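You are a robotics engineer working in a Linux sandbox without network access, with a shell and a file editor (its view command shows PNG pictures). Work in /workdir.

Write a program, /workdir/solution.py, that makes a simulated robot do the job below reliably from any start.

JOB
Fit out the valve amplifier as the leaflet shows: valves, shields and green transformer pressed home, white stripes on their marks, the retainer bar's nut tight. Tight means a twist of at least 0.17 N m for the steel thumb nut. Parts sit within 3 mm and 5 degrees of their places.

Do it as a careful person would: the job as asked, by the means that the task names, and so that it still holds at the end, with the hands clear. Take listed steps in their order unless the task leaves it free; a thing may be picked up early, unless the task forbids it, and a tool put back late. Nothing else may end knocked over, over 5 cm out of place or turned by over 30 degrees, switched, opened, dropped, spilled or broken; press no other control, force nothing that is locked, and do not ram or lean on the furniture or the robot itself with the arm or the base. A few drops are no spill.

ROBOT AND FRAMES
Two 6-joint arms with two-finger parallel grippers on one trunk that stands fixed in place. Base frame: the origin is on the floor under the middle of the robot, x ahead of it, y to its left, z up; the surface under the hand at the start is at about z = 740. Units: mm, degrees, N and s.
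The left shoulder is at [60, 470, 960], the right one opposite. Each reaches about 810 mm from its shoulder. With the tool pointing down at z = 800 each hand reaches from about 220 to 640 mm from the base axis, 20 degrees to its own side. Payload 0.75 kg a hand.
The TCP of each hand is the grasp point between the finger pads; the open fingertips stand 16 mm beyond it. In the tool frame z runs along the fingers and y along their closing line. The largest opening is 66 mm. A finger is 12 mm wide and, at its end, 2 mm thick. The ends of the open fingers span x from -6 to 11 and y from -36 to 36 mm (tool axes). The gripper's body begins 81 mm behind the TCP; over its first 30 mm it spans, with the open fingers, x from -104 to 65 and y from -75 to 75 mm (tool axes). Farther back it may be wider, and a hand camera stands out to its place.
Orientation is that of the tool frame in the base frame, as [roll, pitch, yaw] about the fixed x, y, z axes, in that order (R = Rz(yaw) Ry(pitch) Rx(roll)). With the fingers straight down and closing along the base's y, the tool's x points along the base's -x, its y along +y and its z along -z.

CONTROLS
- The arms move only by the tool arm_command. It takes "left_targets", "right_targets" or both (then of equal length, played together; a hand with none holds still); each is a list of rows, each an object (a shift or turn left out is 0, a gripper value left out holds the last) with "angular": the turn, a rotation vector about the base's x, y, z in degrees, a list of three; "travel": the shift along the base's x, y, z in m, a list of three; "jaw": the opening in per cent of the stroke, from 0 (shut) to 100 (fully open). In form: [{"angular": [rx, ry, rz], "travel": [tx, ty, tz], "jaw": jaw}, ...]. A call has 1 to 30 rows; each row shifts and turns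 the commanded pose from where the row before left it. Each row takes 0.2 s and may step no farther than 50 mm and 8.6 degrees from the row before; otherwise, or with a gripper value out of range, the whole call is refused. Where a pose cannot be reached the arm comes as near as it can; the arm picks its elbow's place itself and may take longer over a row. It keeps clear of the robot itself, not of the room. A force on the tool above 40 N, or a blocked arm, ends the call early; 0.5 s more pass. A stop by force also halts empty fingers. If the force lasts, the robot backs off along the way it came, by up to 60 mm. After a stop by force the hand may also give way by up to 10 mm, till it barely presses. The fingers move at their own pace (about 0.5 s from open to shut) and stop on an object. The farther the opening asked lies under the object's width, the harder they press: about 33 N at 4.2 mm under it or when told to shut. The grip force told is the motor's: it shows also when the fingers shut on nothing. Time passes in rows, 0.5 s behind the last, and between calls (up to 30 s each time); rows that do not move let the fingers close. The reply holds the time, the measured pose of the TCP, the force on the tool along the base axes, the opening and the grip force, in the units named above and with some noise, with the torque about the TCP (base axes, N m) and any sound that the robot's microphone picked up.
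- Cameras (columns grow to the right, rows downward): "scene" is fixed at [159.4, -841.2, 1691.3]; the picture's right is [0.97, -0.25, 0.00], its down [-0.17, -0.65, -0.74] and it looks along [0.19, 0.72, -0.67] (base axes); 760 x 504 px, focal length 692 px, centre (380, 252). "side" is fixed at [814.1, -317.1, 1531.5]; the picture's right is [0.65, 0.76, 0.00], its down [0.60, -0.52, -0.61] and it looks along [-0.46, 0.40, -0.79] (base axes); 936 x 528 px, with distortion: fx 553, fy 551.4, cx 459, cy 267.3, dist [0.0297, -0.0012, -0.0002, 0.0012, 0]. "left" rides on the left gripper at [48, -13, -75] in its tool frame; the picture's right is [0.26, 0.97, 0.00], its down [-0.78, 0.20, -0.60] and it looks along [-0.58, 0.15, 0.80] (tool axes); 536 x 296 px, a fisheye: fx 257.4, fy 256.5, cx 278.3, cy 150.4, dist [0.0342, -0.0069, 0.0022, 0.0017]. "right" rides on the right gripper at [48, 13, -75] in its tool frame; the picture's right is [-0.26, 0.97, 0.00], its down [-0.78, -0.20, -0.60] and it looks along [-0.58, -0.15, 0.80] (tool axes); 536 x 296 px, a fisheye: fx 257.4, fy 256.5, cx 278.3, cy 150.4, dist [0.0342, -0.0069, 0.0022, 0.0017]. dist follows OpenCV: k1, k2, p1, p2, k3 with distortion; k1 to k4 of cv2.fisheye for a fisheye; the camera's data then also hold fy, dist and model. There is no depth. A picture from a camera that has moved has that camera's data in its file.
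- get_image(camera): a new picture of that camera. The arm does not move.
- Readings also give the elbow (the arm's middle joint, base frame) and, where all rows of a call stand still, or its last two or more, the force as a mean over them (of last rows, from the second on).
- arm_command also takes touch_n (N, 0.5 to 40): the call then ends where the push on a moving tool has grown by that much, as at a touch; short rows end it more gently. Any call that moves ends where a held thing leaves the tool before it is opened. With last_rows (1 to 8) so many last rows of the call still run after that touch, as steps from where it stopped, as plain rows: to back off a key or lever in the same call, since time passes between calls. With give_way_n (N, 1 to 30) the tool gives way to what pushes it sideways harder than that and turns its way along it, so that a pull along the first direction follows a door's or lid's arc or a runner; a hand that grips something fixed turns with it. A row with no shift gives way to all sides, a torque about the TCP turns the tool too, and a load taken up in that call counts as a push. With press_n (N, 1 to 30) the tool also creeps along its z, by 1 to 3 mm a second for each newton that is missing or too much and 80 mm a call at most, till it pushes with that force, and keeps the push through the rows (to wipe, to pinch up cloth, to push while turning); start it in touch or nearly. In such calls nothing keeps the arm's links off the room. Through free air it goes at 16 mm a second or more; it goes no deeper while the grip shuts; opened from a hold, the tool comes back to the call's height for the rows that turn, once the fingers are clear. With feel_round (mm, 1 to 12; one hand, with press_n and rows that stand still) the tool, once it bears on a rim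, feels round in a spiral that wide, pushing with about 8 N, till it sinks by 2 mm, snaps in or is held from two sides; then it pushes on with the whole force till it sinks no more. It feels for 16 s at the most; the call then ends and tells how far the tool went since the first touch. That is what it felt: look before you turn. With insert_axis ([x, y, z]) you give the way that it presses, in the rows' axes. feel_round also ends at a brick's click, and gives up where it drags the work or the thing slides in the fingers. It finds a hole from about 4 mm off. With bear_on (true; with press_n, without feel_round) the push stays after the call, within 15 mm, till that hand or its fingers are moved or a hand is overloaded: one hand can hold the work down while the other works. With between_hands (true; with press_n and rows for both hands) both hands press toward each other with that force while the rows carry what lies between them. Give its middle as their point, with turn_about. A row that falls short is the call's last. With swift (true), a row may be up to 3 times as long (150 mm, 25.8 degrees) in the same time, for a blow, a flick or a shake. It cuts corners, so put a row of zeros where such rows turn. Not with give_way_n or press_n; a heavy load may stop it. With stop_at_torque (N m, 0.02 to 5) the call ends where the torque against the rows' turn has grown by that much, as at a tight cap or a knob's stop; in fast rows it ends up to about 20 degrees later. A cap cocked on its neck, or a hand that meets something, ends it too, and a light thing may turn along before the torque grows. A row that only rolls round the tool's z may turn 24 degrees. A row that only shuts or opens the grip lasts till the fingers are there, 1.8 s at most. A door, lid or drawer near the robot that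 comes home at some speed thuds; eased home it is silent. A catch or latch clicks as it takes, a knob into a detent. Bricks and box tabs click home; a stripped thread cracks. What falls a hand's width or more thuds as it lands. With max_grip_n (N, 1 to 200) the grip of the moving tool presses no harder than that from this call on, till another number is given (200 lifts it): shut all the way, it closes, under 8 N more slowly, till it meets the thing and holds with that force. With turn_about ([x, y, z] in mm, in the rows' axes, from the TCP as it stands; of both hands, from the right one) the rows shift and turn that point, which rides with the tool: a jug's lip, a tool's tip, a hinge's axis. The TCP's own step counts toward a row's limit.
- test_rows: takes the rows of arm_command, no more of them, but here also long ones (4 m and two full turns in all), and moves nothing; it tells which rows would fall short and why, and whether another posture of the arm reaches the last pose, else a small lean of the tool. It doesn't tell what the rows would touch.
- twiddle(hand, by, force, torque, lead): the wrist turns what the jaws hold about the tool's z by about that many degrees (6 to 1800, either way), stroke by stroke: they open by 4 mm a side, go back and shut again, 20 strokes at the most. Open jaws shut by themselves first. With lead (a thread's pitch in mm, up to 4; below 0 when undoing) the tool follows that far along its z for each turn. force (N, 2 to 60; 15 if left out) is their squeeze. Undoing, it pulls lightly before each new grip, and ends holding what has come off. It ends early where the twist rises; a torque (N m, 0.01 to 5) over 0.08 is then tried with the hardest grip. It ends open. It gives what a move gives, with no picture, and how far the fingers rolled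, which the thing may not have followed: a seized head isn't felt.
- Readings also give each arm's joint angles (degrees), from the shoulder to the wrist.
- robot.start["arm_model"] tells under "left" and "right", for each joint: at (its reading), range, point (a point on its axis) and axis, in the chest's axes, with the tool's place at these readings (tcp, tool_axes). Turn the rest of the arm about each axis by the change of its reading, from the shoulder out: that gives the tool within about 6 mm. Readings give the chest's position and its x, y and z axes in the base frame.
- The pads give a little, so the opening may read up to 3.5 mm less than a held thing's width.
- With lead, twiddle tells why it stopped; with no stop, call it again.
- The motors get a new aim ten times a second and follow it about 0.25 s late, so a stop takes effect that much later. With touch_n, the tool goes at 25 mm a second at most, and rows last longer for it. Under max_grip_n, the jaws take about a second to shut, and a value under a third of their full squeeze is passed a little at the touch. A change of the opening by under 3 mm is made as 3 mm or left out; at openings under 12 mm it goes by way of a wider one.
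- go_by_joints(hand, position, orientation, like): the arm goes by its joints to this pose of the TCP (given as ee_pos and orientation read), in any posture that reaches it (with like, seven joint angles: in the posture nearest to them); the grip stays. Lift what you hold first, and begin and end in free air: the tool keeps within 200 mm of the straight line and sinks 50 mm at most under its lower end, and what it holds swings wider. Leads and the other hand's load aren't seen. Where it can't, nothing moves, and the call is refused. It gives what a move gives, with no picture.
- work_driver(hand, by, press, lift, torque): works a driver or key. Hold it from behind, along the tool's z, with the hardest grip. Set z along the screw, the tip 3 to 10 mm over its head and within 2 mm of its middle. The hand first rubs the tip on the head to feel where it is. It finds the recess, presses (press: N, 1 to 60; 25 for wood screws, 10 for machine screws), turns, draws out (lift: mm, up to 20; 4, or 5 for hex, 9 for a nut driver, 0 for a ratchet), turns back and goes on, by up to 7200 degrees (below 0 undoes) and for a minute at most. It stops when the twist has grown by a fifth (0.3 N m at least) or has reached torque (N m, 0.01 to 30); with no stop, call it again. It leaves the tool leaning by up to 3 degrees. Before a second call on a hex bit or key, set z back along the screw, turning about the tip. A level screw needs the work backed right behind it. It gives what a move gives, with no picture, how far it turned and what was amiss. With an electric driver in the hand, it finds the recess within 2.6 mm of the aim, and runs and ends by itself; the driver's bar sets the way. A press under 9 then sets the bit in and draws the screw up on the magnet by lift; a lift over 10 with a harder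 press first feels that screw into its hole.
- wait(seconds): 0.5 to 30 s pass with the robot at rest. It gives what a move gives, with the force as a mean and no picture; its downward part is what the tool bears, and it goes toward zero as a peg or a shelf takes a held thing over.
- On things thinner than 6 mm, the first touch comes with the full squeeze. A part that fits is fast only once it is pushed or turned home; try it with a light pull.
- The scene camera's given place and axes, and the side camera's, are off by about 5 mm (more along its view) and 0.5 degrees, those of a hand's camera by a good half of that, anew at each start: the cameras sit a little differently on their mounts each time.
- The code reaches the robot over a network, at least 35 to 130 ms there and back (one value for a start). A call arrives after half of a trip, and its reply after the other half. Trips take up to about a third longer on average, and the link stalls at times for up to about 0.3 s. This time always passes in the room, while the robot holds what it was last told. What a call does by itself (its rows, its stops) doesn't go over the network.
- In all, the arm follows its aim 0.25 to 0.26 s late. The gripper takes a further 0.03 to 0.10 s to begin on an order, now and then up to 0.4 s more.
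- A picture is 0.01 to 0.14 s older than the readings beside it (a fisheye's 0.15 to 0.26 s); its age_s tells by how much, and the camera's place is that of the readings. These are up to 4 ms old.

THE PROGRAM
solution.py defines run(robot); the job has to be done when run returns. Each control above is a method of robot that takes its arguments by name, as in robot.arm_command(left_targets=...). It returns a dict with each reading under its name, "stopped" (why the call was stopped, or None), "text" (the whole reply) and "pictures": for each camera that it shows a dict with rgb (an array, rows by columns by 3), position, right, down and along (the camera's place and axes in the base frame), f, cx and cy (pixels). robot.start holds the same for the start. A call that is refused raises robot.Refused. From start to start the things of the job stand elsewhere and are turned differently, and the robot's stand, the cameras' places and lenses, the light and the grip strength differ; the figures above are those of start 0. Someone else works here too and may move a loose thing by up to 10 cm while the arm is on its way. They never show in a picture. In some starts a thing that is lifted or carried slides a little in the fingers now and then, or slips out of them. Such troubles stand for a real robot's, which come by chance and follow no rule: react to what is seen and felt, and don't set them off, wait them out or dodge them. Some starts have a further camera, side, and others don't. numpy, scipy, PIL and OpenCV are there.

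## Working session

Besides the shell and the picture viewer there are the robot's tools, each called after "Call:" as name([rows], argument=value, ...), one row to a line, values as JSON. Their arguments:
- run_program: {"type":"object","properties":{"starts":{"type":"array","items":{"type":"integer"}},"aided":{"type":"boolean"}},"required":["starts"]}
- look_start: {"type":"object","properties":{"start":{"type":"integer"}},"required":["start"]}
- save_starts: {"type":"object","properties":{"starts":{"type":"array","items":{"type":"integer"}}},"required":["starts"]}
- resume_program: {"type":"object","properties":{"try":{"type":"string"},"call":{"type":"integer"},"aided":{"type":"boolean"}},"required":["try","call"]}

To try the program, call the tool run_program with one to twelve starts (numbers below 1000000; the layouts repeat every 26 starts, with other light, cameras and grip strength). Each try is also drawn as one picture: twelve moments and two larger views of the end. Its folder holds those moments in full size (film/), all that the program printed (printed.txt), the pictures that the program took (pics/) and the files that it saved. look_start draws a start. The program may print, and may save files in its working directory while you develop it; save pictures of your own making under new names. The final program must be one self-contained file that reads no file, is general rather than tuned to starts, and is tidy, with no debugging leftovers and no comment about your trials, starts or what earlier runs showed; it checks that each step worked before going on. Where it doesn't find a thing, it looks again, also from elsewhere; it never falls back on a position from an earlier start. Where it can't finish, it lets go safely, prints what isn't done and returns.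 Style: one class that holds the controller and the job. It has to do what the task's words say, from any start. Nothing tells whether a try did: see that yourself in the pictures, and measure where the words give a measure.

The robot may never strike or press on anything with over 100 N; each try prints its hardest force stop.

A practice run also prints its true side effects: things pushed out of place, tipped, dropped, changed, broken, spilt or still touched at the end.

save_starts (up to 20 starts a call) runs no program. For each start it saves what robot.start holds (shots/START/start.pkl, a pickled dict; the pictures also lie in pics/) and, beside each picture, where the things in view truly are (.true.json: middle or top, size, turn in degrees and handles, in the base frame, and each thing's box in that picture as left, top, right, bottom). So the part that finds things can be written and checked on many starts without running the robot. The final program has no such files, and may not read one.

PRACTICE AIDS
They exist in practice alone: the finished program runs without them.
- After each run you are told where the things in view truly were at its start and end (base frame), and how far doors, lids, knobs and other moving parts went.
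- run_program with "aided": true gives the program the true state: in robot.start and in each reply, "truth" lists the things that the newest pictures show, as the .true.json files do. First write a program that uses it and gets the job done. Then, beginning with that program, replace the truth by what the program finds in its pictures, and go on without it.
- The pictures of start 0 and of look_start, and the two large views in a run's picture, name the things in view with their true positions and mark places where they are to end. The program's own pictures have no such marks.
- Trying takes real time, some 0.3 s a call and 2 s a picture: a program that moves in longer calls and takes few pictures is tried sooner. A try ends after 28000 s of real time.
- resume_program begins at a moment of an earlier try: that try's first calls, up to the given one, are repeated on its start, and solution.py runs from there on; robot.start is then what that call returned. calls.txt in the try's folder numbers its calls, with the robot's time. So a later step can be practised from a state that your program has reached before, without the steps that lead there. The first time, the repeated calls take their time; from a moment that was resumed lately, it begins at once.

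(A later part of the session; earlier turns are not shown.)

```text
  #668 regrip(9) 150 gap 23.8
  #669 swivel(1) -150.0 turn 156.8 off [-0.2,0.,-1.2] Tz 0.06
  #678 regrip(9) 150 gap 24.0
  #679 swivel(1) -150.0 turn 7.1 off [0.1,-0.,-1.2] Tz 0.06
  #687 regrip(8) 150 gap 24.2
  #688 swivel(1) -150.0 turn -142.7 off [0.2,-0.1,-0.7] Tz 0.12
  #697 regrip(9) 150 gap 24.2
  swivel raised: the left arm was stopped: stopped in row 19 (left hand): the torque grew by the amount asked; the commanded pose is now the measured one
  #698 stroke(1) STOP stopped in row 19 (left hand): the torque grew by the amount asked; the commanded pose is now the measured one turned -97 -150.0 turn 119.9 off [0.3,0.2,-1.1] Tz -0.22
  swivel raised: the left arm was stopped: stopped in row 3 (left hand): the torque grew by the amount asked; the commanded pose is now the measured one
  #699 stroke(1) STOP stopped in row 3 (left hand): the torque grew by the amount asked; the commanded pose is now the measured one turned -3 -52.0 turn 116.8 off [1.3,0.6,-1.4] Tz -0.27
  #702 advance(144) state vaam:822/170 reba:888/-10 lava:840/168 lava:840/170 smva:824 smva:824 smva:824 grtr:823/170 vash:823 vash:823 vash:823 stnu:899
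dump m14 call 702 t 1217.7
END {('nut', (37.0, 41.0)): 1} left [] real 2567 cpu 104

start 60: the program ran to its end; ended at 1381 s after 836 calls; force stops 1, the hardest at 40 N; side effects: none; picture: runs/053_start60/film.png
truly, at the start (base frame, mm): valve amplifier middle [519.0, 95.0, 822.0], turned 73.0 degrees; retainer bar middle [299.0, -119.0, 756.0], turned -102.0 degrees; large valve middle [462.0, -154.0, 798.0], turned -119.0 degrees; large valve middle [615.0, -150.0, 787.0], turned -179.0 degrees; small valve middle [285.0, -219.0, 768.0], turned 179.0 degrees; small valve middle [298.0, -21.0, 768.0], turned 35.0 degrees; small valve middle [355.0, -26.0, 768.0], turned 113.0 degrees; green transformer middle [388.0, -162.0, 781.0], turned -59.0 degrees; valve shield middle [353.0, 205.0, 773.0], turned -162.0 degrees; valve shield middle [373.0, 49.0, 773.0], turned 68.0 degrees; valve shield middle [283.0, 192.0, 773.0], turned -162.0 degrees; steel thumb nut middle [312.0, 125.0, 747.0], turned 171.0 degrees; wooden rest middle [299.0, -119.0, 746.0], turned -12.0 degrees; valve rack middle [459.0, -124.0, 751.0], turned -84.0 degrees; orange block middle [410.0, 263.0, 765.0], turned -94.0 degrees; short cream block middle [330.0, 263.0, 752.0], turned -90.0 degrees
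truly, at the end (base frame, mm): valve amplifier middle [519.0, 95.0, 822.0], turned 73.0 degrees; retainer bar middle [492.0, 143.0, 888.0], turned -107.0 degrees; large valve middle [502.0, 178.0, 840.0], turned 72.0 degrees; large valve middle [481.0, 107.0, 840.0], turned 75.0 degrees; small valve middle [536.0, 9.0, 824.0], turned 127.0 degrees; small valve middle [551.0, 58.0, 824.0], turned 109.0 degrees; small valve middle [567.0, 108.0, 824.0], turned 58.0 degrees; green transformer middle [582.0, 160.0, 823.0], turned 73.0 degrees; valve shield middle [551.0, 58.0, 823.0], turned 80.0 degrees; valve shield middle [536.0, 9.0, 823.0], turned -137.0 degrees; valve shield middle [567.0, 108.0, 823.0], turned -113.0 degrees; steel thumb nut middle [491.0, 142.0, 899.0], turned 162.0 degrees; teal block middle [410.0, 337.0, 777.0], turned -98.0 degrees; tall brown block middle [490.0, 337.0, 790.0], turned -97.0 degrees; short cream block middle [330.0, 337.0, 752.0], turned -97.0 degrees; open mixer middle [475.0, -540.0, 770.0], turned -90.0 degrees
0.2,-0.5] Tz 0.04
   STOPPED 791 stopped in row 3 (left hand): the force on the tool passed its limit at 40 N (the readings
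  swivel raised: the left arm was stopped: stopped in row 3 (left hand): the force on the tool passed its limit at 40 N (the readings are from after the stop); the commanded pose is now the measured one
  stroke raised: the left arm was stopped: stopped in row 3 (left hand): the force on the tool passed its limit at 40 N (the readings are from after the stop); the commanded pose is now the measured one
  advance raised: the left arm was stopped: stopped in row 3 (left hand): the force on the tool passed its limit at 40 N (the readings are from after the stop); the commanded pose is now the measured one
thumb nut: the left arm was stopped: stopped in row 3 (left hand): the force on the tool passed its limit at 40 N (the readings are from after the stop); the commanded pose is now the measured one
dump m16 call 794 t 1301.8
  #794 next_move(0) ==== nut (37.0, 41.0): nut at [492.,142.,890.] left merit 4.5 lean 5 head -5 h 17 aside None t 1302
  #798 sight_again(0) fit 0.52 share 0.64 n 58 off [1.2,0.7,-1.8] [0.,0.2,0.1]
  #801 sight_again(0) fit 0.44 share 0.70 n 140 off [-0.3,0.3,-1.2] [0.1,0.4,0.]
  #805 swivel(1) -150.0 turn 79.8 off [-0.6,-0.5,-0.6] Tz 0.06
  #806 swivel(1) -44.0 turn 35.8 off [-0.5,0.4,-0.3] Tz 0.05
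  #816 regrip(10) 150 gap 24.1
  #817 swivel(1) -120.0 turn -84.1 off [-0.4,-0.3,-0.5] Tz 0.14
  #818 swivel(1) -28.0 turn -111.2 off [-0.8,0.5,-0.4] Tz 0.36
  #826 regrip(8) 146 gap 23.8
  swivel raised: the left arm was stopped: stopped in row 4 (left hand): the torque grew by the amount asked; the commanded pose is now the measured one
  #827 stroke(1) STOP stopped in row 4 (left hand): the torque grew by the amount asked; the commanded pose is now the measured one turned -11 -148.0 turn -122.6 off [0.5,-0.5,-0.] Tz -0.30
  swivel raised: the left arm was stopped: stopped in row 3 (left hand): the torque grew by the amount asked; the commanded pose is now the measured one
  #828 stroke(1) STOP stopped in row 3 (left hand): the torque grew by the amount asked; the commanded pose is now the measured one turned -3 -136.0 turn -125.4 off [0.2,-0.1,-0.3] Tz -0.18
  #831 advance(37) state vaam:822/73 reba:888/-107 lava:840/72 lava:840/75 smva:824 smva:824 smva:824 grtr:823/73 vash:823 vash:823 vash:823 stnu:899
dump m17 call 831 t 1373.7
END {('shield', (-26.0, -41.0)): 1, ('nut', (37.0, 41.0)): 1} left [] real 2734 cpu 98

start 61: the program ran to its end; ended at 1272 s after 782 calls; force stops 0; side effects: none; picture: runs/053_start61/film.png
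truly, at the start (base frame, mm): valve amplifier middle [451.0, 86.0, 822.0], turned -93.0 degrees; retainer bar middle [315.0, -112.0, 756.0], turned -94.0 degrees; large valve middle [476.0, -181.0, 798.0], turned -126.0 degrees; large valve middle [623.0, -115.0, 787.0], turned 34.0 degrees; small valve middle [601.0, -60.0, 768.0], turned 73.0 degrees; small valve middle [358.0, -204.0, 768.0], turned 61.0 degrees; small valve middle [303.0, -184.0, 768.0], turned 52.0 degrees; green transformer middle [571.0, 8.0, 770.0], turned -96.0 degrees; valve shield middle [271.0, 31.0, 773.0], turned 7.0 degrees; valve shield middle [312.0, 204.0, 773.0], turned 92.0 degrees; valve shield middle [324.0, 97.0, 773.0], turned -55.0 degrees; steel thumb nut middle [323.0, -18.0, 747.0], turned 93.0 degrees; wooden rest middle [315.0, -112.0, 746.0], turned -4.0 degrees; valve rack middle [476.0, -151.0, 751.0], turned -91.0 degrees; orange block middle [410.0, 263.0, 765.0], turned -94.0 degrees; short cream block middle [330.0, 263.0, 752.0], turned -90.0 degrees
truly, at the end (base frame, mm): valve amplifier middle [452.0, 86.0, 822.0], turned -93.0 degrees; retainer bar middle [490.0, 48.0, 888.0], turned -92.0 degrees; large valve middle [492.0, 84.0, 840.0], turned -93.0 degrees; large valve middle [488.0, 10.0, 840.0], turned -92.0 degrees; small valve middle [408.0, 62.0, 824.0], turned 77.0 degrees; small valve middle [411.0, 114.0, 824.0], turned 130.0 degrees; small valve middle [414.0, 166.0, 824.0], turned 60.0 degrees; green transformer middle [406.0, 8.0, 823.0], turned -91.0 degrees; valve shield middle [414.0, 166.0, 823.0], turned 90.0 degrees; valve shield middle [411.0, 114.0, 823.0], turned -2.0 degrees; valve shield middle [408.0, 62.0, 823.0], turned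 -127.0 degrees; steel thumb nut middle [490.0, 47.0, 899.0], turned 0.0 degrees; teal block middle [410.0, 337.0, 777.0], turned -98.0 degrees; tall brown block middle [490.0, 337.0, 790.0], turned -97.0 degrees; short cream block middle [330.0, 337.0, 752.0], turned -97.0 degrees; open mixer middle [475.0, -540.0, 770.0], turned -90.0 degrees
rip(7) 120 gap 24.1
  #616 swivel(1) -120.0 turn 100.4 off [0.1,-0.2,-0.3] Tz 0.17
  #625 regrip(9) 120 gap 24.5
  #626 swivel(1) -120.0 turn -19.4 off [0.2,0.3,-0.4] Tz 0.13
  #634 regrip(8) 120 gap 23.0
  #635 swivel(1) -120.0 turn -139.1 off [-0.,-0.5,-0.6] Tz 0.14
  #643 regrip(8) 120 gap 24.1
  #644 swivel(1) -120.0 turn 100.9 off [-0.2,-0.2,-0.6] Tz 0.16
  #652 regrip(8) 120 gap 24.5
  #653 swivel(1) -120.0 turn -19.2 off [0.2,-0.1,-0.5] Tz 0.11
  #663 settle(3) MISS [1.2,-1.1,0.1]
  #664 regrip(11) 120 gap 22.7
  #665 swivel(1) -120.0 turn -138.9 off [0.1,0.,-0.8] Tz 0.17
  #673 regrip(8) 120 gap 24.1
  #674 swivel(1) -124.0 turn 97.5 off [-0.,0.1,-0.7] Tz 0.16
  #682 regrip(8) 124 gap 24.5
  #683 swivel(1) -124.0 turn -26.4 off [-0.2,0.3,-0.6] Tz 0.12
  #691 regrip(8) 124 gap 24.1
  #692 swivel(1) -124.0 turn -150.2 off [0.6,1.1,-0.6] Tz 0.14
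  #700 regrip(8) 124 gap 23.0
  #701 swivel(1) -124.0 turn 86.3 off [-0.6,-1.2,-0.6] Tz 0.16
  #709 regrip(8) 124 gap 24.1
  #710 swivel(1) -124.0 turn -37.5 off [0.2,-0.,-0.5] Tz 0.16
  #719 regrip(9) 124 gap 24.5
  #720 swivel(1) -124.0 turn -161.3 off [0.2,-0.,-0.7] Tz 0.16
  #730 regrip(10) 120 gap 24.1
  #731 swivel(1) -120.0 turn 78.5 off [0.,0.1,-0.3] Tz 0.12
  #741 regrip(10) 120 gap 24.1
  #742 swivel(1) -120.0 turn -41.7 off [-0.2,-0.,-0.5] Tz 0.16
  #750 regrip(8) 124 gap 24.5
  #751 swivel(1) -124.0 turn -165.4 off [0.3,0.2,-0.6] Tz 0.20
  #758 settle(1) MISS [0.7,-0.3,2.7]
  #760 regrip(9) 124 gap 24.1
  #761 swivel(1) -124.0 turn 71.1 off [0.5,1.2,-0.4] Tz 0.16
  #772 regrip(11) 120 gap 23.8
  swivel raised: the left arm was stopped: stopped in row 11 (left hand): the torque grew by the amount asked; the commanded pose is now the measured one
  #773 stroke(1) STOP stopped in row 11 (left hand): the torque grew by the amount asked; the commanded pose is now the measured one turned -55 -120.0 turn 16.4 off [-1.1,0.,-0.6] Tz -0.24
  swivel raised: the left arm was stopped: stopped in row 3 (left hand): the torque grew by the amount asked; the commanded pose is now the measured one
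  #774 stroke(1) STOP stopped in row 3 (left hand): the torque grew by the amount asked; the commanded pose is now the measured one turned -5 -68.0 turn 11.9 off [-0.6,0.3,-0.8] Tz -0.40
  #777 advance(202) state vaam:822/-93 reba:888/-92 lava:840/-93 lava:840/-92 smva:824 smva:824 smva:824 grtr:823/-91 vash:823 vash:823 vash:823 stnu:899
dump m13 call 777 t 1264.8
END {('large', (74.0, 41.0)): 1} left [] real 2604 cpu 98

start 63: the program ran to its end; ended at 1299 s after 811 calls; force stops 0; side effects: none; picture: runs/053_start63/film.png
truly, at the start (base frame, mm): valve amplifier middle [516.0, 127.0, 822.0], turned -65.0 degrees; retainer bar middle [298.0, -82.0, 756.0], turned -93.0 degrees; large valve middle [366.0, 112.0, 787.0], turned 5.0 degrees; large valve middle [612.0, -150.0, 787.0], turned -174.0 degrees; small valve middle [267.0, 171.0, 768.0], turned -71.0 degrees; small valve middle [630.0, -46.0, 768.0], turned -50.0 degrees; small valve middle [350.0, -53.0, 768.0], turned -100.0 degrees; green transformer middle [309.0, 54.0, 770.0], turned 169.0 degrees; valve shield middle [305.0, 256.0, 773.0], turned -53.0 degrees; valve shield middle [365.0, 220.0, 773.0], turned -145.0 degrees; valve shield middle [353.0, 165.0, 773.0], turned -134.0 degrees; steel thumb nut middle [289.0, 101.0, 747.0], turned -20.0 degrees; wooden rest middle [298.0, -82.0, 746.0], turned -3.0 degrees; valve rack middle [468.0, -81.0, 751.0], turned -90.0 degrees; orange block middle [410.0, 313.0, 765.0], turned -94.0 degrees; short cream block middle [330.0, 313.0, 752.0], turned -90.0 degrees
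truly, at the end (base frame, mm): valve amplifier middle [516.0, 127.0, 822.0], turned -65.0 degrees; retainer bar middle [567.0, 112.0, 888.0], turned -65.0 degrees; large valve middle [583.0, 77.0, 840.0], turned -64.0 degrees; large valve middle [552.0, 144.0, 840.0], turned -66.0 degrees; small valve middle [445.0, 180.0, 824.0], turned 10.0 degrees; small valve middle [489.0, 86.0, 824.0], turned -74.0 degrees; small valve middle [467.0, 133.0, 824.0], turned -157.0 degrees; green transformer middle [511.0, 37.0, 823.0], turned -64.0 degrees; valve shield middle [445.0, 180.0, 823.0], turned -112.0 degrees; valve shield middle [489.0, 86.0, 823.0], turned -137.0 degrees; valve shield middle [467.0, 133.0, 823.0], turned 158.0 degrees; steel thumb nut middle [568.0, 111.0, 899.0], turned 30.0 degrees; teal block middle [410.0, 387.0, 777.0], turned -98.0 degrees; tall brown block middle [490.0, 387.0, 790.0], turned -97.0 degrees; short cream block middle [330.0, 387.0, 752.0], turned -97.0 degrees; orange block middle [410.0, 313.0, 765.0], turned -94.0 degrees
 settle(1) MISS [-0.6,1.1,0.6]
  #644 regrip(10) 92 gap 23.1
  #645 swivel(1) -92.0 turn -10.2 off [0.1,0.3,-0.3] Tz 0.14
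  #655 regrip(10) 92 gap 23.1
  #656 swivel(1) -92.0 turn -103.1 off [0.,-0.3,-0.7] Tz 0.13
  #664 regrip(8) 92 gap 22.8
  #665 swivel(1) -92.0 turn 164.8 off [-0.1,-0.5,-0.4] Tz 0.17
  #675 regrip(10) 92 gap 22.8
  #676 swivel(1) -92.0 turn 72.5 off [-0.1,0.3,-0.3] Tz 0.15
  #684 regrip(8) 92 gap 22.8
  #685 swivel(1) -92.0 turn -19.5 off [0.2,0.,-0.2] Tz 0.12
  #691 settle(1) MISS [2.,0.5,0.1]
  #694 regrip(9) 92 gap 23.1
  #695 swivel(1) -88.0 turn -108.0 off [0.,-0.1,-0.6] Tz 0.16
  #704 regrip(9) 88 gap 22.8
  #705 swivel(1) -88.0 turn 163.8 off [0.2,-0.1,-0.1] Tz 0.12
  #712 settle(2) MISS [-2.3,0.1,-3.9]
  #719 regrip(14) 88 gap 22.8
  #720 swivel(1) -88.0 turn 75.6 off [0.,0.,0.] Tz 0.18
  #730 regrip(10) 88 gap 22.8
  #731 swivel(1) -88.0 turn -12.0 off [-0.,0.,-0.2] Tz 0.15
  #739 regrip(8) 88 gap 22.8
  #740 swivel(1) -88.0 turn -99.9 off [-0.,-0.2,-0.1] Tz 0.13
  #748 settle(1) MISS [-1.5,-0.4,-0.6]
  #750 regrip(10) 88 gap 22.8
  #751 swivel(1) -88.0 turn 171.6 off [-0.,0.2,-0.1] Tz 0.14
  #761 regrip(10) 88 gap 23.1
  #762 swivel(1) -88.0 turn 83.2 off [-0.,-0.1,-0.3] Tz 0.18
  #770 regrip(8) 88 gap 22.8
  #771 swivel(1) -88.0 turn -5.1 off [0.3,-0.4,-0.4] Tz 0.15
  #777 settle(1) MISS [2.1,0.7,2.6]
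  #780 regrip(9) 92 gap 22.8
  #781 swivel(1) -92.0 turn -97.6 off [-0.3,-0.2,-0.1] Tz 0.15
  #790 settle(1) MISS [-1.6,-0.2,0.2]
  #792 regrip(11) 92 gap 23.1
  #793 swivel(1) -92.0 turn 169.9 off [0.3,0.,-0.5] Tz 0.12
  #801 regrip(8) 92 gap 22.8
  swivel raised: the left arm was stopped: stopped in row 13 (left hand): the torque grew by the amount asked; the commanded pose is now the measured one
  #802 stroke(1) STOP stopped in row 13 (left hand): the torque grew by the amount asked; the commanded pose is now the measured one turned -68 -92.0 turn 101.5 off [-0.,0.4,-0.2] Tz -0.27
  swivel raised: the left arm was stopped: stopped in row 3 (left hand): the torque grew by the amount asked; the commanded pose is now the measured one
  #803 stroke(1) STOP stopped in row 3 (left hand): the torque grew by the amount asked; the commanded pose is now the measured one turned -3 -20.0 turn 98.9 off [0.2,-0.2,-0.3] Tz -0.32
  #806 advance(323) state vaam:822/-65 reba:888/-65 lava:840/-64 lava:840/-66 smva:824 smva:824 smva:824 grtr:823/-64 vash:823 vash:823 vash:823 stnu:899
dump m12 call 806 t 1291.9
END {} left [] real 2611 cpu 88

start 64: the program ran to its end; ended at 1426 s after 876 calls; force stops 0; side effects: none; picture: runs/053_start64/film.png
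truly, at the start (base frame, mm): valve amplifier middle [490.0, 116.0, 822.0], turned -90.0 degrees; retainer bar middle [333.0, -84.0, 756.0], turned -90.0 degrees; large valve middle [663.0, -22.0, 787.0], turned -66.0 degrees; large valve middle [581.0, -132.0, 798.0], turned -44.0 degrees; small valve middle [318.0, 78.0, 768.0], turned -133.0 degrees; small valve middle [379.0, 4.0, 768.0], turned 139.0 degrees; small valve middle [351.0, -169.0, 768.0], turned 10.0 degrees; green transformer middle [658.0, -82.0, 770.0], turned 169.0 degrees; valve shield middle [309.0, 165.0, 773.0], turned 53.0 degrees; valve shield middle [366.0, 150.0, 773.0], turned 159.0 degrees; valve shield middle [640.0, 79.0, 773.0], turned -49.0 degrees; steel thumb nut middle [333.0, 19.0, 747.0], turned 83.0 degrees; wooden rest middle [333.0, -84.0, 746.0], turned 0.0 degrees; valve rack middle [508.0, -97.0, 751.0], turned -94.0 degrees; mixer faceplate middle [515.0, -275.0, 751.0], turned -88.0 degrees; short cream block middle [380.0, 313.0, 752.0], turned -90.0 degrees
truly, at the end (base frame, mm): valve amplifier middle [490.0, 116.0, 822.0], turned -90.0 degrees; retainer bar middle [531.0, 79.0, 888.0], turned -90.0 degrees; large valve middle [530.0, 116.0, 840.0], turned -92.0 degrees; large valve middle [530.0, 42.0, 840.0], turned -91.0 degrees; small valve middle [448.0, 194.0, 824.0], turned -68.0 degrees; small valve middle [448.0, 90.0, 824.0], turned 72.0 degrees; small valve middle [448.0, 142.0, 824.0], turned 5.0 degrees; green transformer middle [448.0, 36.0, 823.0], turned -90.0 degrees; valve shield middle [448.0, 194.0, 823.0], turned -15.0 degrees; valve shield middle [448.0, 142.0, 823.0], turned 94.0 degrees; valve shield middle [448.0, 90.0, 823.0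], turned -36.0 degrees; steel thumb nut middle [530.0, 79.0, 899.0], turned 115.0 degrees; teal block middle [460.0, 387.0, 777.0], turned -98.0 degrees; short cream block middle [380.0, 387.0, 752.0], turned -97.0 degrees; tall brown block middle [540.0, 387.0, 790.0], turned -97.0 degrees; short cream block middle [380.0, 313.0, 752.0], turned -90.0 degrees
114.0 off [-0.3,-0.1,-0.4] Tz 0.15
  #711 regrip(8) 92 gap 22.8
  #712 swivel(1) -92.0 turn 22.1 off [0.2,0.3,-0.3] Tz 0.08
  #720 regrip(8) 92 gap 22.9
  #721 swivel(1) -92.0 turn -69.8 off [0.1,0.,-0.2] Tz 0.14
  #732 regrip(11) 88 gap 22.8
  #733 swivel(1) -88.0 turn -157.6 off [-0.1,-0.3,-0.] Tz 0.16
  #742 settle(2) MISS [-0.6,1.1,1.5]
  #743 regrip(10) 92 gap 22.8
  #744 swivel(1) -92.0 turn 110.4 off [-0.1,0.5,-0.1] Tz 0.16
  #753 settle(1) MISS [-0.3,0.5,1.9]
  #754 regrip(10) 92 gap 22.8
  #755 swivel(1) -92.0 turn 18.5 off [-0.1,0.3,-0.1] Tz 0.14
  #764 regrip(9) 92 gap 22.9
  #765 swivel(1) -92.0 turn -73.3 off [0.1,0.8,-0.2] Tz 0.16
  #776 regrip(11) 92 gap 22.8
  #777 swivel(1) -92.0 turn -165.5 off [0.1,-0.3,-0.5] Tz 0.11
  #785 settle(1) MISS [-0.7,1.,-1.5]
  #786 regrip(9) 92 gap 22.8
  #787 swivel(1) -92.0 turn 102.9 off [0.2,0.2,-0.2] Tz 0.15
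  #795 regrip(8) 92 gap 22.9
  #796 swivel(1) -92.0 turn 10.4 off [-0.,-0.6,-0.6] Tz 0.13
  #807 regrip(11) 92 gap 22.8
  #808 swivel(1) -92.0 turn -81.3 off [0.1,-0.3,-0.2] Tz 0.13
  #816 regrip(8) 92 gap 22.8
  #817 swivel(1) -92.0 turn -173.1 off [-0.4,-0.5,-0.6] Tz 0.13
  #825 settle(1) MISS [-0.3,-0.3,1.9]
  #826 regrip(9) 92 gap 22.8
  #827 swivel(1) -92.0 turn 95.2 off [-0.,0.1,-0.4] Tz 0.12
  #835 regrip(8) 92 gap 22.9
  #836 swivel(1) -92.0 turn 3.3 off [0.,0.3,-0.5] Tz 0.09
  #846 regrip(10) 92 gap 22.8
  #847 swivel(1) -92.0 turn -88.8 off [0.3,-0.,-0.4] Tz 0.12
  #856 regrip(9) 92 gap 22.9
  #857 swivel(1) -92.0 turn 179.1 off [0.1,-0.3,-0.3] Tz 0.14
  #866 regrip(9) 92 gap 22.8
  swivel raised: the left arm was stopped: stopped in row 13 (left hand): the torque grew by the amount asked; the commanded pose is now the measured one
  #867 stroke(1) STOP stopped in row 13 (left hand): the torque grew by the amount asked; the commanded pose is now the measured one turned -68 -92.0 turn 110.6 off [-0.3,-0.1,-0.1] Tz -0.31
  swivel raised: the left arm was stopped: stopped in row 3 (left hand): the torque grew by the amount asked; the commanded pose is now the measured one
  #868 stroke(1) STOP stopped in row 3 (left hand): the torque grew by the amount asked; the commanded pose is now the measured one turned -3 -24.0 turn 107.6 off [0.2,-0.3,-0.3] Tz -0.36
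  #871 advance(276) state vaam:822/-90 reba:888/-90 lava:840/-92 lava:840/-91 smva:824 smva:824 smva:824 grtr:823/-90 vash:823 vash:823 vash:823 stnu:899
dump m14 call 871 t 1418.4
END {('green', (80.0, -41.0)): 1} left [] real 2696 cpu 105

start 66: the program ran to its end; ended at 2065 s after 1310 calls; force stops 0; side effects: none; picture: runs/053_start66/film.png
truly, at the start (base frame, mm): valve amplifier middle [511.0, 34.0, 822.0], turned -82.0 degrees; retainer bar middle [354.0, -114.0, 756.0], turned -109.0 degrees; large valve middle [632.0, -48.0, 787.0], turned 1.0 degrees; large valve middle [679.0, -233.0, 787.0], turned -167.0 degrees; small valve middle [389.0, -169.0, 750.0], turned -113.0 degrees; small valve middle [357.0, -44.0, 768.0], turned 24.0 degrees; small valve middle [527.0, -255.0, 768.0], turned 62.0 degrees; green transformer middle [452.0, -203.0, 781.0], turned -65.0 degrees; valve shield middle [363.0, 81.0, 773.0], turned 48.0 degrees; valve shield middle [342.0, 152.0, 773.0], turned -151.0 degrees; valve shield middle [344.0, 10.0, 773.0], turned -109.0 degrees; steel thumb nut middle [319.0, -305.0, 747.0], turned 27.0 degrees; wooden rest middle [354.0, -114.0, 746.0], turned -19.0 degrees; valve rack middle [527.0, -173.0, 751.0], turned -90.0 degrees; short cream block middle [380.0, 213.0, 752.0], turned -90.0 degrees; mixer faceplate middle [515.0, -375.0, 751.0], turned -88.0 degrees
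truly, at the end (base frame, mm): valve amplifier middle [511.0, 34.0, 822.0], turned -83.0 degrees; retainer bar middle [555.0, 3.0, 888.0], turned -82.0 degrees; large valve middle [551.0, 39.0, 840.0], turned -85.0 degrees; large valve middle [561.0, -34.0, 840.0], turned -83.0 degrees; small valve middle [459.0, 106.0, 824.0], turned -10.0 degrees; small valve middle [466.0, 54.0, 824.0], turned 41.0 degrees; small valve middle [473.0, 3.0, 824.0], turned 23.0 degrees; green transformer middle [480.0, -51.0, 823.0], turned -82.0 degrees; valve shield middle [473.0, 3.0, 823.0], turned 33.0 degrees; valve shield middle [459.0, 106.0, 823.0], turned -93.0 degrees; valve shield middle [466.0, 54.0, 823.0], turned -149.0 degrees; steel thumb nut middle [556.0, 3.0, 899.0], turned -78.0 degrees; teal block middle [460.0, 287.0, 777.0], turned -98.0 degrees; teal block middle [460.0, 573.0, 777.0], turned -89.0 degrees; short cream block middle [380.0, 287.0, 752.0], turned -97.0 degrees; short cream block middle [380.0, 573.0, 752.0], turned -93.0 degrees
ff [-2.4,-0.7,-0.3] Tz 0.19
  #1184 settle(1) MISS [-0.2,-0.3,-2.]
  #1185 regrip(9) 64 gap 24.4
  #1186 swivel(1) -68.0 turn -72.5 off [-0.,0.3,0.1] Tz 0.27
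  #1195 regrip(9) 68 gap 22.8
  #1196 swivel(1) -68.0 turn -140.2 off [-0.4,0.3,0.1] Tz 0.31
  #1205 regrip(9) 68 gap 24.4
  #1206 swivel(1) -68.0 turn 151.8 off [-0.4,0.2,-0.5] Tz 0.25
  #1215 settle(2) MISS [-0.5,-0.1,-2.2]
  #1216 regrip(10) 68 gap 22.9
  #1217 swivel(1) -68.0 turn 83.7 off [-0.2,0.2,-0.4] Tz 0.21
  #1227 settle(3) MISS [0.6,-0.7,-2.]
  #1228 regrip(11) 68 gap 24.4
  #1229 swivel(1) -68.0 turn 15.4 off [0.2,0.4,-0.1] Tz 0.27
  #1239 regrip(10) 68 gap 22.8
  #1240 swivel(1) -64.0 turn -48.5 off [-0.1,0.1,-0.3] Tz 0.23
  #1248 regrip(8) 64 gap 24.4
  #1249 swivel(1) -64.0 turn -112.6 off [0.3,0.,0.2] Tz 0.21
  #1259 regrip(10) 64 gap 22.7
  #1260 swivel(1) -68.0 turn 179.2 off [0.,0.,-0.2] Tz 0.25
  #1268 regrip(8) 68 gap 24.4
  #1269 swivel(1) -68.0 turn 111.6 off [0.3,-0.2,-0.1] Tz 0.21
  #1277 settle(1) MISS [-1.6,0.4,0.1]
  #1280 regrip(11) 68 gap 22.9
  #1281 swivel(1) -68.0 turn 43.3 off [0.1,-0.1,-0.1] Tz 0.14
  #1290 regrip(9) 68 gap 24.4
  swivel raised: the right arm was stopped: stopped in row 11 (right hand): the torque grew by the amount asked; the commanded pose is now the measured one
  #1291 stroke(1) STOP stopped in row 11 (right hand): the torque grew by the amount asked; the commanded pose is now the measured one turned -60 -64.0 turn -17.2 off [0.9,0.,-0.7] Tz -0.37
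  #1300 regrip(9) 60 gap 24.1
  swivel raised: the right arm was stopped: stopped in row 4 (right hand): the torque grew by the amount asked; the commanded pose is now the measured one
  #1301 stroke(1) STOP stopped in row 4 (right hand): the torque grew by the amount asked; the commanded pose is now the measured one turned -15 -64.0 turn -32.5 off [-0.1,-0.,0.1] Tz -0.23
  swivel raised: the right arm was stopped: stopped in row 3 (right hand): the torque grew by the amount asked; the commanded pose is now the measured one
  #1302 stroke(1) STOP stopped in row 3 (right hand): the torque grew by the amount asked; the commanded pose is now the measured one turned -3 -48.0 turn -35.7 off [-0.5,-0.8,0.3] Tz -0.42
  #1305 advance(396) state vaam:822/-83 reba:888/-82 lava:840/-85 lava:840/-83 smva:824 smva:824 smva:824 grtr:823/-82 vash:823 vash:823 vash:823 stnu:899
dump m19 call 1305 t 2057.6
END {('large', (74.0, 41.0)): 2, ('green', (80.0, -41.0)): 1, ('bar', (37.0, 41.0)): 1} left [] real 3797 cpu 167

start 69: the program ran to its end; ended at 1314 s after 754 calls; force stops 0; side effects: none; picture: runs/053_start69/film.png
truly, at the start (base frame, mm): valve amplifier middle [473.0, 109.0, 822.0], turned -174.0 degrees; retainer bar middle [307.0, -128.0, 756.0], turned -90.0 degrees; large valve middle [458.0, -164.0, 798.0], turned -121.0 degrees; large valve middle [441.0, -33.0, 787.0], turned 54.0 degrees; small valve middle [582.0, -27.0, 768.0], turned 15.0 degrees; small valve middle [530.0, -227.0, 752.0], turned 7.0 degrees; small valve middle [276.0, -202.0, 768.0], turned 148.0 degrees; green transformer middle [257.0, -64.0, 770.0], turned -90.0 degrees; valve shield middle [298.0, 24.0, 773.0], turned 148.0 degrees; valve shield middle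 [287.0, 90.0, 773.0], turned 113.0 degrees; valve shield middle [314.0, 158.0, 773.0], turned 152.0 degrees; steel thumb nut middle [305.0, -35.0, 747.0], turned -117.0 degrees; short cream block middle [330.0, 263.0, 752.0], turned -90.0 degrees; orange block middle [410.0, 263.0, 765.0], turned -94.0 degrees; teal block middle [410.0, 337.0, 777.0], turned -98.0 degrees; short cream block middle [330.0, 337.0, 752.0], turned -97.0 degrees
truly, at the end (base frame, mm): valve amplifier middle [473.0, 109.0, 822.0], turned -174.0 degrees; retainer bar middle [441.0, 65.0, 888.0], turned 7.0 degrees; large valve middle [404.0, 61.0, 840.0], turned -174.0 degrees; large valve middle [477.0, 69.0, 840.0], turned -176.0 degrees; small valve middle [494.0, 153.0, 824.0], turned -163.0 degrees; small valve middle [442.0, 148.0, 824.0], turned -133.0 degrees; green transformer middle [389.0, 142.0, 823.0], turned -175.0 degrees; valve shield middle [494.0, 153.0, 823.0], turned 103.0 degrees; valve shield middle [546.0, 159.0, 823.0], turned -135.0 degrees; valve shield middle [442.0, 148.0, 823.0], turned 156.0 degrees; steel thumb nut middle [440.0, 65.0, 899.0], turned -82.0 degrees; teal block middle [410.0, 337.0, 777.0], turned -98.0 degrees; tall brown block middle [490.0, 337.0, 790.0], turned -97.0 degrees; short cream block middle [330.0, 337.0, 752.0], turned -97.0 degrees; open mixer middle [475.0, -540.0, 770.0], turned -90.0 degrees; dowelled board middle [480.0, 480.0, 755.0], turned -90.0 degrees
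591 aim_over(2) [-0.3,-0.4,2.3]
  #594 touch_down(3) [-2.,0.4,-2.1]
  #596 touch_down(2) [0.1,-0.1,3.3]
  #596 land(7) True [-1.9,-0.2,-5.7]
  #597 swivel(1) -132.0 turn 108.4 off [-0.3,0.8,-0.7] Tz 0.02
  #606 regrip(9) 150 gap 24.1
  #607 swivel(1) -148.0 turn -39.4 off [0.7,0.4,-0.6] Tz 0.15
  #618 regrip(11) 150 gap 24.5
  #619 swivel(1) -150.0 turn 170.6 off [-0.3,0.1,-0.5] Tz 0.10
  #627 regrip(8) 150 gap 22.8
  #628 swivel(1) -148.0 turn 23.0 off [-0.,0.3,-0.7] Tz 0.09
  #636 settle(1) MISS [-1.6,-0.1,-0.3]
  #638 regrip(10) 146 gap 23.8
  #639 swivel(1) -148.0 turn -124.9 off [1.3,0.7,-0.8] Tz 0.06
  #649 regrip(10) 150 gap 24.1
  #650 swivel(1) -150.0 turn 84.6 off [-1.3,-0.5,-0.9] Tz 0.00
  #660 regrip(10) 146 gap 24.1
  #661 swivel(1) -148.0 turn -63.8 off [-0.,0.2,-0.8] Tz 0.12
  #671 regrip(10) 150 gap 22.8
  #672 swivel(1) -150.0 turn 146.1 off [0.2,0.2,-0.7] Tz 0.07
  #681 regrip(9) 150 gap 24.1
  #682 swivel(1) -150.0 turn -3.9 off [-0.1,-0.1,-0.6] Tz 0.09
  #688 settle(1) MISS [2.,0.5,-1.3]
  #690 settle(1) MISS [-0.8,-1.1,-1.4]
  #691 regrip(9) 146 gap 24.5
  #692 swivel(1) -148.0 turn -151.5 off [-0.2,-0.1,-0.5] Tz 0.09
  #702 regrip(10) 150 gap 22.8
  #703 swivel(1) -148.0 turn 60.8 off [0.4,-0.1,-0.9] Tz 0.10
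  #712 settle(1) MISS [-0.5,1.1,0.2]
  #713 regrip(10) 146 gap 24.1
  #714 swivel(1) -148.0 turn -87.4 off [0.8,0.7,-1.3] Tz 0.11
  #723 regrip(9) 150 gap 24.1
  #724 swivel(1) -148.0 turn 124.4 off [-1.3,-0.5,-0.7] Tz 0.06
  #734 regrip(10) 146 gap 24.5
  #735 swivel(1) -148.0 turn -23.7 off [0.2,0.3,-0.8] Tz 0.07
  #744 regrip(9) 150 gap 22.8
  swivel raised: the left arm was stopped: stopped in row 23 (left hand): the torque grew by the amount asked; the commanded pose is now the measured one
  #745 stroke(1) STOP stopped in row 23 (left hand): the torque grew by the amount asked; the commanded pose is now the measured one turned -128 -148.0 turn -151.4 off [-0.2,0.1,-0.6] Tz -0.15
  swivel raised: the left arm was stopped: stopped in row 3 (left hand): the torque grew by the amount asked; the commanded pose is now the measured one
  #746 stroke(1) STOP stopped in row 3 (left hand): the torque grew by the amount asked; the commanded pose is now the measured one turned -2 -24.0 turn -153.3 off [0.,0.1,-0.6] Tz -0.22
  #749 advance(175) state vaam:822/-174 reba:888/7 lava:840/-174 lava:840/-176 smva:824 smva:824 smva:824 grtr:823/-175 vash:823 vash:823 vash:823 stnu:899
dump m13 call 749 t 1305.1
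END {} left [] real 2724 cpu 108

start 71: the program ran to its end; ended at 1418 s after 856 calls; force stops 0; side effects: none; picture: runs/053_start71/film.png
truly, at the start (base frame, mm): valve amplifier middle [440.0, -34.0, 822.0], turned -90.0 degrees; retainer bar middle [291.0, -217.0, 756.0], turned -75.0 degrees; large valve middle [460.0, -248.0, 798.0], turned -125.0 degrees; large valve middle [565.0, -123.0, 787.0], turned 136.0 degrees; small valve middle [319.0, -15.0, 768.0], turned -151.0 degrees; small valve middle [421.0, -309.0, 768.0], turned 96.0 degrees; small valve middle [329.0, -108.0, 768.0], turned 166.0 degrees; green transformer middle [615.0, -231.0, 770.0], turned 151.0 degrees; valve shield middle [584.0, 0.0, 773.0], turned 125.0 degrees; valve shield middle [302.0, 45.0, 773.0], turned 136.0 degrees; valve shield middle [296.0, 102.0, 773.0], turned 89.0 degrees; steel thumb nut middle [275.0, -90.0, 747.0], turned 52.0 degrees; orange block middle [410.0, 163.0, 765.0], turned -94.0 degrees; short cream block middle [330.0, 163.0, 752.0], turned -90.0 degrees; teal block middle [410.0, 237.0, 777.0], turned -98.0 degrees; short cream block middle [330.0, 237.0, 752.0], turned -97.0 degrees
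truly, at the end (base frame, mm): valve amplifier middle [438.0, -41.0, 822.0], turned -92.0 degrees; retainer bar middle [476.0, -79.0, 888.0], turned -92.0 degrees; large valve middle [475.0, -117.0, 840.0], turned -92.0 degrees; large valve middle [478.0, -43.0, 840.0], turned -93.0 degrees; small valve middle [399.0, 38.0, 824.0], turned 92.0 degrees; small valve middle [395.0, -65.0, 824.0], turned 75.0 degrees; small valve middle [397.0, -14.0, 824.0], turned -84.0 degrees; green transformer middle [393.0, -119.0, 823.0], turned -87.0 degrees; valve shield middle [399.0, 38.0, 823.0], turned -63.0 degrees; valve shield middle [395.0, -65.0, 823.0], turned 140.0 degrees; valve shield middle [397.0, -14.0, 823.0], turned 113.0 degrees; steel thumb nut middle [477.0, -80.0, 899.0], turned -38.0 degrees; teal block middle [410.0, 523.0, 777.0], turned -89.0 degrees; short cream block middle [330.0, 523.0, 752.0], turned -93.0 degrees; mixer faceplate middle [465.0, -425.0, 751.0], turned -88.0 degrees; dowelled board middle [480.0, 380.0, 755.0], turned -90.0 degrees
2,-1.9]
  #686 regrip(10) 136 gap 24.4
  #687 swivel(1) -136.0 turn 169.9 off [-1.3,0.4,-0.8] Tz 0.01
  #697 regrip(10) 140 gap 23.1
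  #698 swivel(1) -144.0 turn 25.7 off [0.7,-1.5,-1.1] Tz 0.17
  #710 regrip(12) 144 gap 23.7
  #711 swivel(1) -144.0 turn -118.4 off [-0.5,0.2,-0.9] Tz 0.13
  #724 regrip(13) 144 gap 23.9
  #725 swivel(1) -144.0 turn 97.4 off [0.5,-0.7,-0.9] Tz 0.14
  #735 settle(2) MISS [-1.6,-0.6,-1.9]
  #738 settle(3) MISS [1.5,0.6,0.9]
  #739 regrip(14) 144 gap 23.9
  #740 swivel(1) -144.0 turn -47.0 off [1.4,-1.7,-1.] Tz 0.14
  #748 regrip(8) 144 gap 23.9
  #749 swivel(1) -148.0 turn 164.5 off [1.8,-3.6,-1.] Tz 0.16
  #759 regrip(10) 150 gap 24.4
  #760 swivel(1) -150.0 turn 14.5 off [-1.1,-0.8,-1.] Tz 0.14
  #769 settle(1) MISS [-0.4,-1.5,-1.9]
  #770 settle(1) MISS [0.5,1.1,1.6]
  #771 regrip(11) 150 gap 24.1
  #772 swivel(1) -150.0 turn -135.7 off [-0.5,-0.,-1.3] Tz 0.13
  #782 regrip(10) 150 gap 22.9
  #783 swivel(1) -150.0 turn 74.2 off [-0.1,-0.5,-0.7] Tz 0.10
  #790 settle(1) MISS [1.,1.8,-0.6]
  #793 regrip(10) 150 gap 24.1
  #794 swivel(1) -150.0 turn -76.1 off [-0.7,-1.,-0.7] Tz 0.12
  #803 regrip(9) 146 gap 23.9
  #804 swivel(1) -150.0 turn 134.0 off [-0.6,-0.4,-1.1] Tz 0.13
  #813 regrip(9) 150 gap 24.4
  #814 swivel(1) -150.0 turn -16.0 off [0.5,-1.,-1.] Tz 0.12
  #823 settle(1) MISS [-0.8,-0.3,2.5]
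  #825 regrip(11) 150 gap 24.4
  #826 swivel(1) -148.0 turn -163.7 off [-0.2,0.2,-1.] Tz 0.16
  #835 regrip(9) 150 gap 22.9
  #836 swivel(1) -148.0 turn 48.6 off [-0.2,0.,-0.6] Tz 0.16
  #846 regrip(10) 146 gap 23.9
  swivel raised: the right arm was stopped: stopped in row 18 (right hand): the torque grew by the amount asked; the commanded pose is now the measured one
  #847 stroke(1) STOP stopped in row 18 (right hand): the torque grew by the amount asked; the commanded pose is now the measured one turned -103 -148.0 turn -54.0 off [1.3,-0.2,-1.] Tz -0.39
  swivel raised: the right arm was stopped: stopped in row 3 (right hand): the torque grew by the amount asked; the commanded pose is now the measured one
  #848 stroke(1) STOP stopped in row 3 (right hand): the torque grew by the amount asked; the commanded pose is now the measured one turned -5 -44.0 turn -58.9 off [0.8,-0.1,-1.1] Tz -0.48
  #851 advance(204) state vaam:822/-92 reba:888/-92 lava:840/-92 lava:840/-93 smva:824 smva:824 smva:824 grtr:823/-87 vash:823 vash:823 vash:823 stnu:899
dump m13 call 851 t 1410.8
END {('large', (0.0, 41.0)): 1} left [] real 2752 cpu 102
```

```bash
cd /workdir; for s in 52 53 56 57 59 60 61 63 64 66 69 71; do echo "== $s"; grep "raised\|STOPPED\|HEARD.*\(pop\|thud\|crack\)\|SLIP\|stripe_miss" runs/053_start$s/printed.txt | grep -v "torque grew\|swivel raised\|stroke raised" | cut -c1-130; done
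```

```text
== 52
  #193 stripe_miss(2) -1.3 fit 0.73 true -1.0
  #362 stripe_miss(2) 5.1 fit 0.88 true 5.0
  #391 stripe_miss(2) 5.0 fit 0.85 true 5.0
  #412 stripe_miss(2) 4.9 fit 0.92 true 5.0
  #488 stripe_miss(2) 1.5 fit 0.76 true 3.0
== 53
  #194 inspect(1) v3 share 0.66/0.79 change [-0.,0.,-0.8,-0.5,0.] gap 19.5 SLIP [3.4,-0.3,2.]
  #348 stripe_miss(3) -1.7 fit 0.96 true -2.0
  #416 stripe_miss(3) 3.2 fit 0.76 true 3.0
  advance raised: there is no room to turn the large valve
  #495 stripe_miss(3) -0.1 fit 0.77 true -1.0
== 56
  #126 inspect(1) v2 share 0.46/0.75 change [0.2,-0.1,0.2,0.1,-0.1] gap 31.2 SLIP [4.3,-0.1,6.2]
  #128 inspect(1) v3 share 0.44/0.70 change [0.,-1.1,-0.9,0.4,-0.1] gap 31.2 SLIP [2.4,-0.8,3.9]
  advance raised: the small valve did not snap in
  #392 stripe_miss(2) 1.8 fit 0.81 true 3.0
  #438 stripe_miss(2) 3.9 fit 0.74 true 3.0
   HEARD 458 ['heard: pop']
  #468 stripe_miss(2) 2.7 fit 0.69 true 2.0
   HEARD 483 ['heard: pop']
  #496 stripe_miss(2) 1.1 fit 0.69 true 1.0
  advance raised: the stripe of the large valve has to be looked at again
   HEARD 585 ['heard: pop']
  #589 stripe_miss(2) 1.3 fit 0.84 true 2.0
  #731 inspect(1) v4 share 0.51/0.68 change [0.7,-0.2,0.5,-0.5,2.4] gap 33.0 SLIP [1.,-0.1,2.2]
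== 57
  #134 stripe_miss(3) 1.9 fit 0.92 true 2.0
  #268 inspect(1) v8 share 0.39/0.62 change [-0.2,-1.3,-1.1,-1.3,0.] gap 31.7 SLIP [1.8,-1.7,-0.2]
  advance raised: the stripe of the large valve has to be looked at again
  #333 stripe_miss(3) 0.6 fit 0.72 true 0.0
  #390 stripe_miss(2) 0.2 fit 0.72 true 0.0
   HEARD 415 ['heard: pop']
  advance raised: a small valve popped out under its shield
  #431 inspect(1) v0 share 0.30/0.88 change [0.1,0.7,0.2,0.2,-0.] gap 27.3 SLIP [1.3,0.7,1.9]
   HEARD 497 ['heard: pop']
  advance raised: a small valve popped out under its shield
   HEARD 626 ['heard: pop']
   HEARD 673 ['heard: pop']
  advance raised: a small valve popped out under its shield
  #697 inspect(1) v5 share 0.38/0.72 change [-0.1,1.3,0.9,-0.1,0.] gap 27.5 SLIP [1.2,0.9,-1.9]
== 59
  #140 stripe_miss(2) 0.1 fit 0.75 true 0.0
  #313 stripe_miss(2) -0.4 fit 0.85 true 1.0
  #353 stripe_miss(2) -1.5 fit 0.75 true -1.0
   STOPPED 555 stopped in row 4 (left hand): the force on the tool passed its limit at 40 N (the readings
  advance raised: the left arm was stopped: stopped in row 4 (left hand): the force on the tool passed its limit at 40 N (the read
== 60
  #198 stripe_miss(3) -0.2 fit 0.84 true 0.0
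  #262 inspect(1) v7 share 0.51/0.82 change [0.3,-0.5,0.6,-0.2,-0.1] gap 31.7 SLIP [-2.4,-1.1,-1.1]
  #340 stripe_miss(2) 1.5 fit 0.89 true 2.0
  #433 stripe_miss(2) -0.7 fit 0.71 true -1.0
   HEARD 465 ['heard: pop']
  advance raised: a small valve popped out under its shield
   STOPPED 791 stopped in row 3 (left hand): the force on the tool passed its limit at 40 N (the readings
  advance raised: the left arm was stopped: stopped in row 3 (left hand): the force on the tool passed its limit at 40 N (the read
== 61
  #130 inspect(1) v6 share 0.52/0.72 change [-0.3,-0.7,-1.9,-0.1,0.1] gap 31.3 SLIP [1.8,-0.6,2.5]
  advance raised: the large valve did not snap in
  #201 stripe_miss(2) 1.2 fit 0.66 true 1.0
  #244 stripe_miss(2) 1.4 fit 0.90 true 2.0
  #390 stripe_miss(2) 4.6 fit 0.79 true 4.0
   HEARD 402 ['heard: pop']
  #412 stripe_miss(2) 0.3 fit 0.76 true 0.0
== 63
  #139 stripe_miss(2) 1.7 fit 0.72 true 1.0
  #175 stripe_miss(2) 0.3 fit 0.92 true 1.0
  #332 stripe_miss(2) -0.8 fit 0.77 true -1.0
== 64
  #116 stripe_miss(2) -0.4 fit 0.65 true -1.0
  advance raised: the stripe of the green transformer has to be looked at again
  #198 stripe_miss(2) -3.7 fit 0.88 true -2.0
   HEARD 211 ['heard: pop']
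  #220 stripe_miss(2) -0.8 fit 0.83 true 0.0
  #437 stripe_miss(2) -2.2 fit 0.67 true -2.0
== 66
  advance raised: a large valve is not where it was
  advance raised: a large valve is not where it was
  #268 stripe_miss(2) -0.0 fit 0.78 true -1.0
  #340 stripe_miss(2) -3.0 fit 0.76 true -3.0
   HEARD 355 ['heard: pop']
  #364 stripe_miss(2) -2.5 fit 0.76 true -3.0
  advance raised: the green transformer did not snap in
  #508 stripe_miss(2) 0.3 fit 0.83 true 0.0
  advance raised: the fingers did not close on the retainer bar
  #887 inspect(1) v3 share 0.54/0.78 change [0.3,0.1,-0.1,-0.5,2.2] gap 32.8 SLIP [-0.3,-0.1,2.8]
== 69
  #127 stripe_miss(3) -1.9 fit 0.67 true -2.0
  #226 inspect(1) v3 share 0.73/0.88 change [0.3,-0.2,1.9,-1.1,-0.] gap 19.4 SLIP [-1.9,-0.6,-1.8]
  #334 stripe_miss(2) -2.7 fit 0.70 true -1.0
  #380 stripe_miss(4) -0.8 fit 0.73 true 0.0
   HEARD 412 ['heard: pop']
== 71
  advance raised: the stripe of the large valve has to be looked at again
  #184 stripe_miss(2) -0.4 fit 0.70 true 0.0
  #383 stripe_miss(2) 12.0 fit 0.85 true 13.0
   HEARD 394 ['heard: pop']
  #403 stripe_miss(2) 6.1 fit 0.92 true 7.0
   HEARD 414 ['heard: pop']
  #423 stripe_miss(2) 5.0 fit 0.79 true 5.0
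  #496 stripe_miss(2) -0.8 fit 0.72 true 0.0
```

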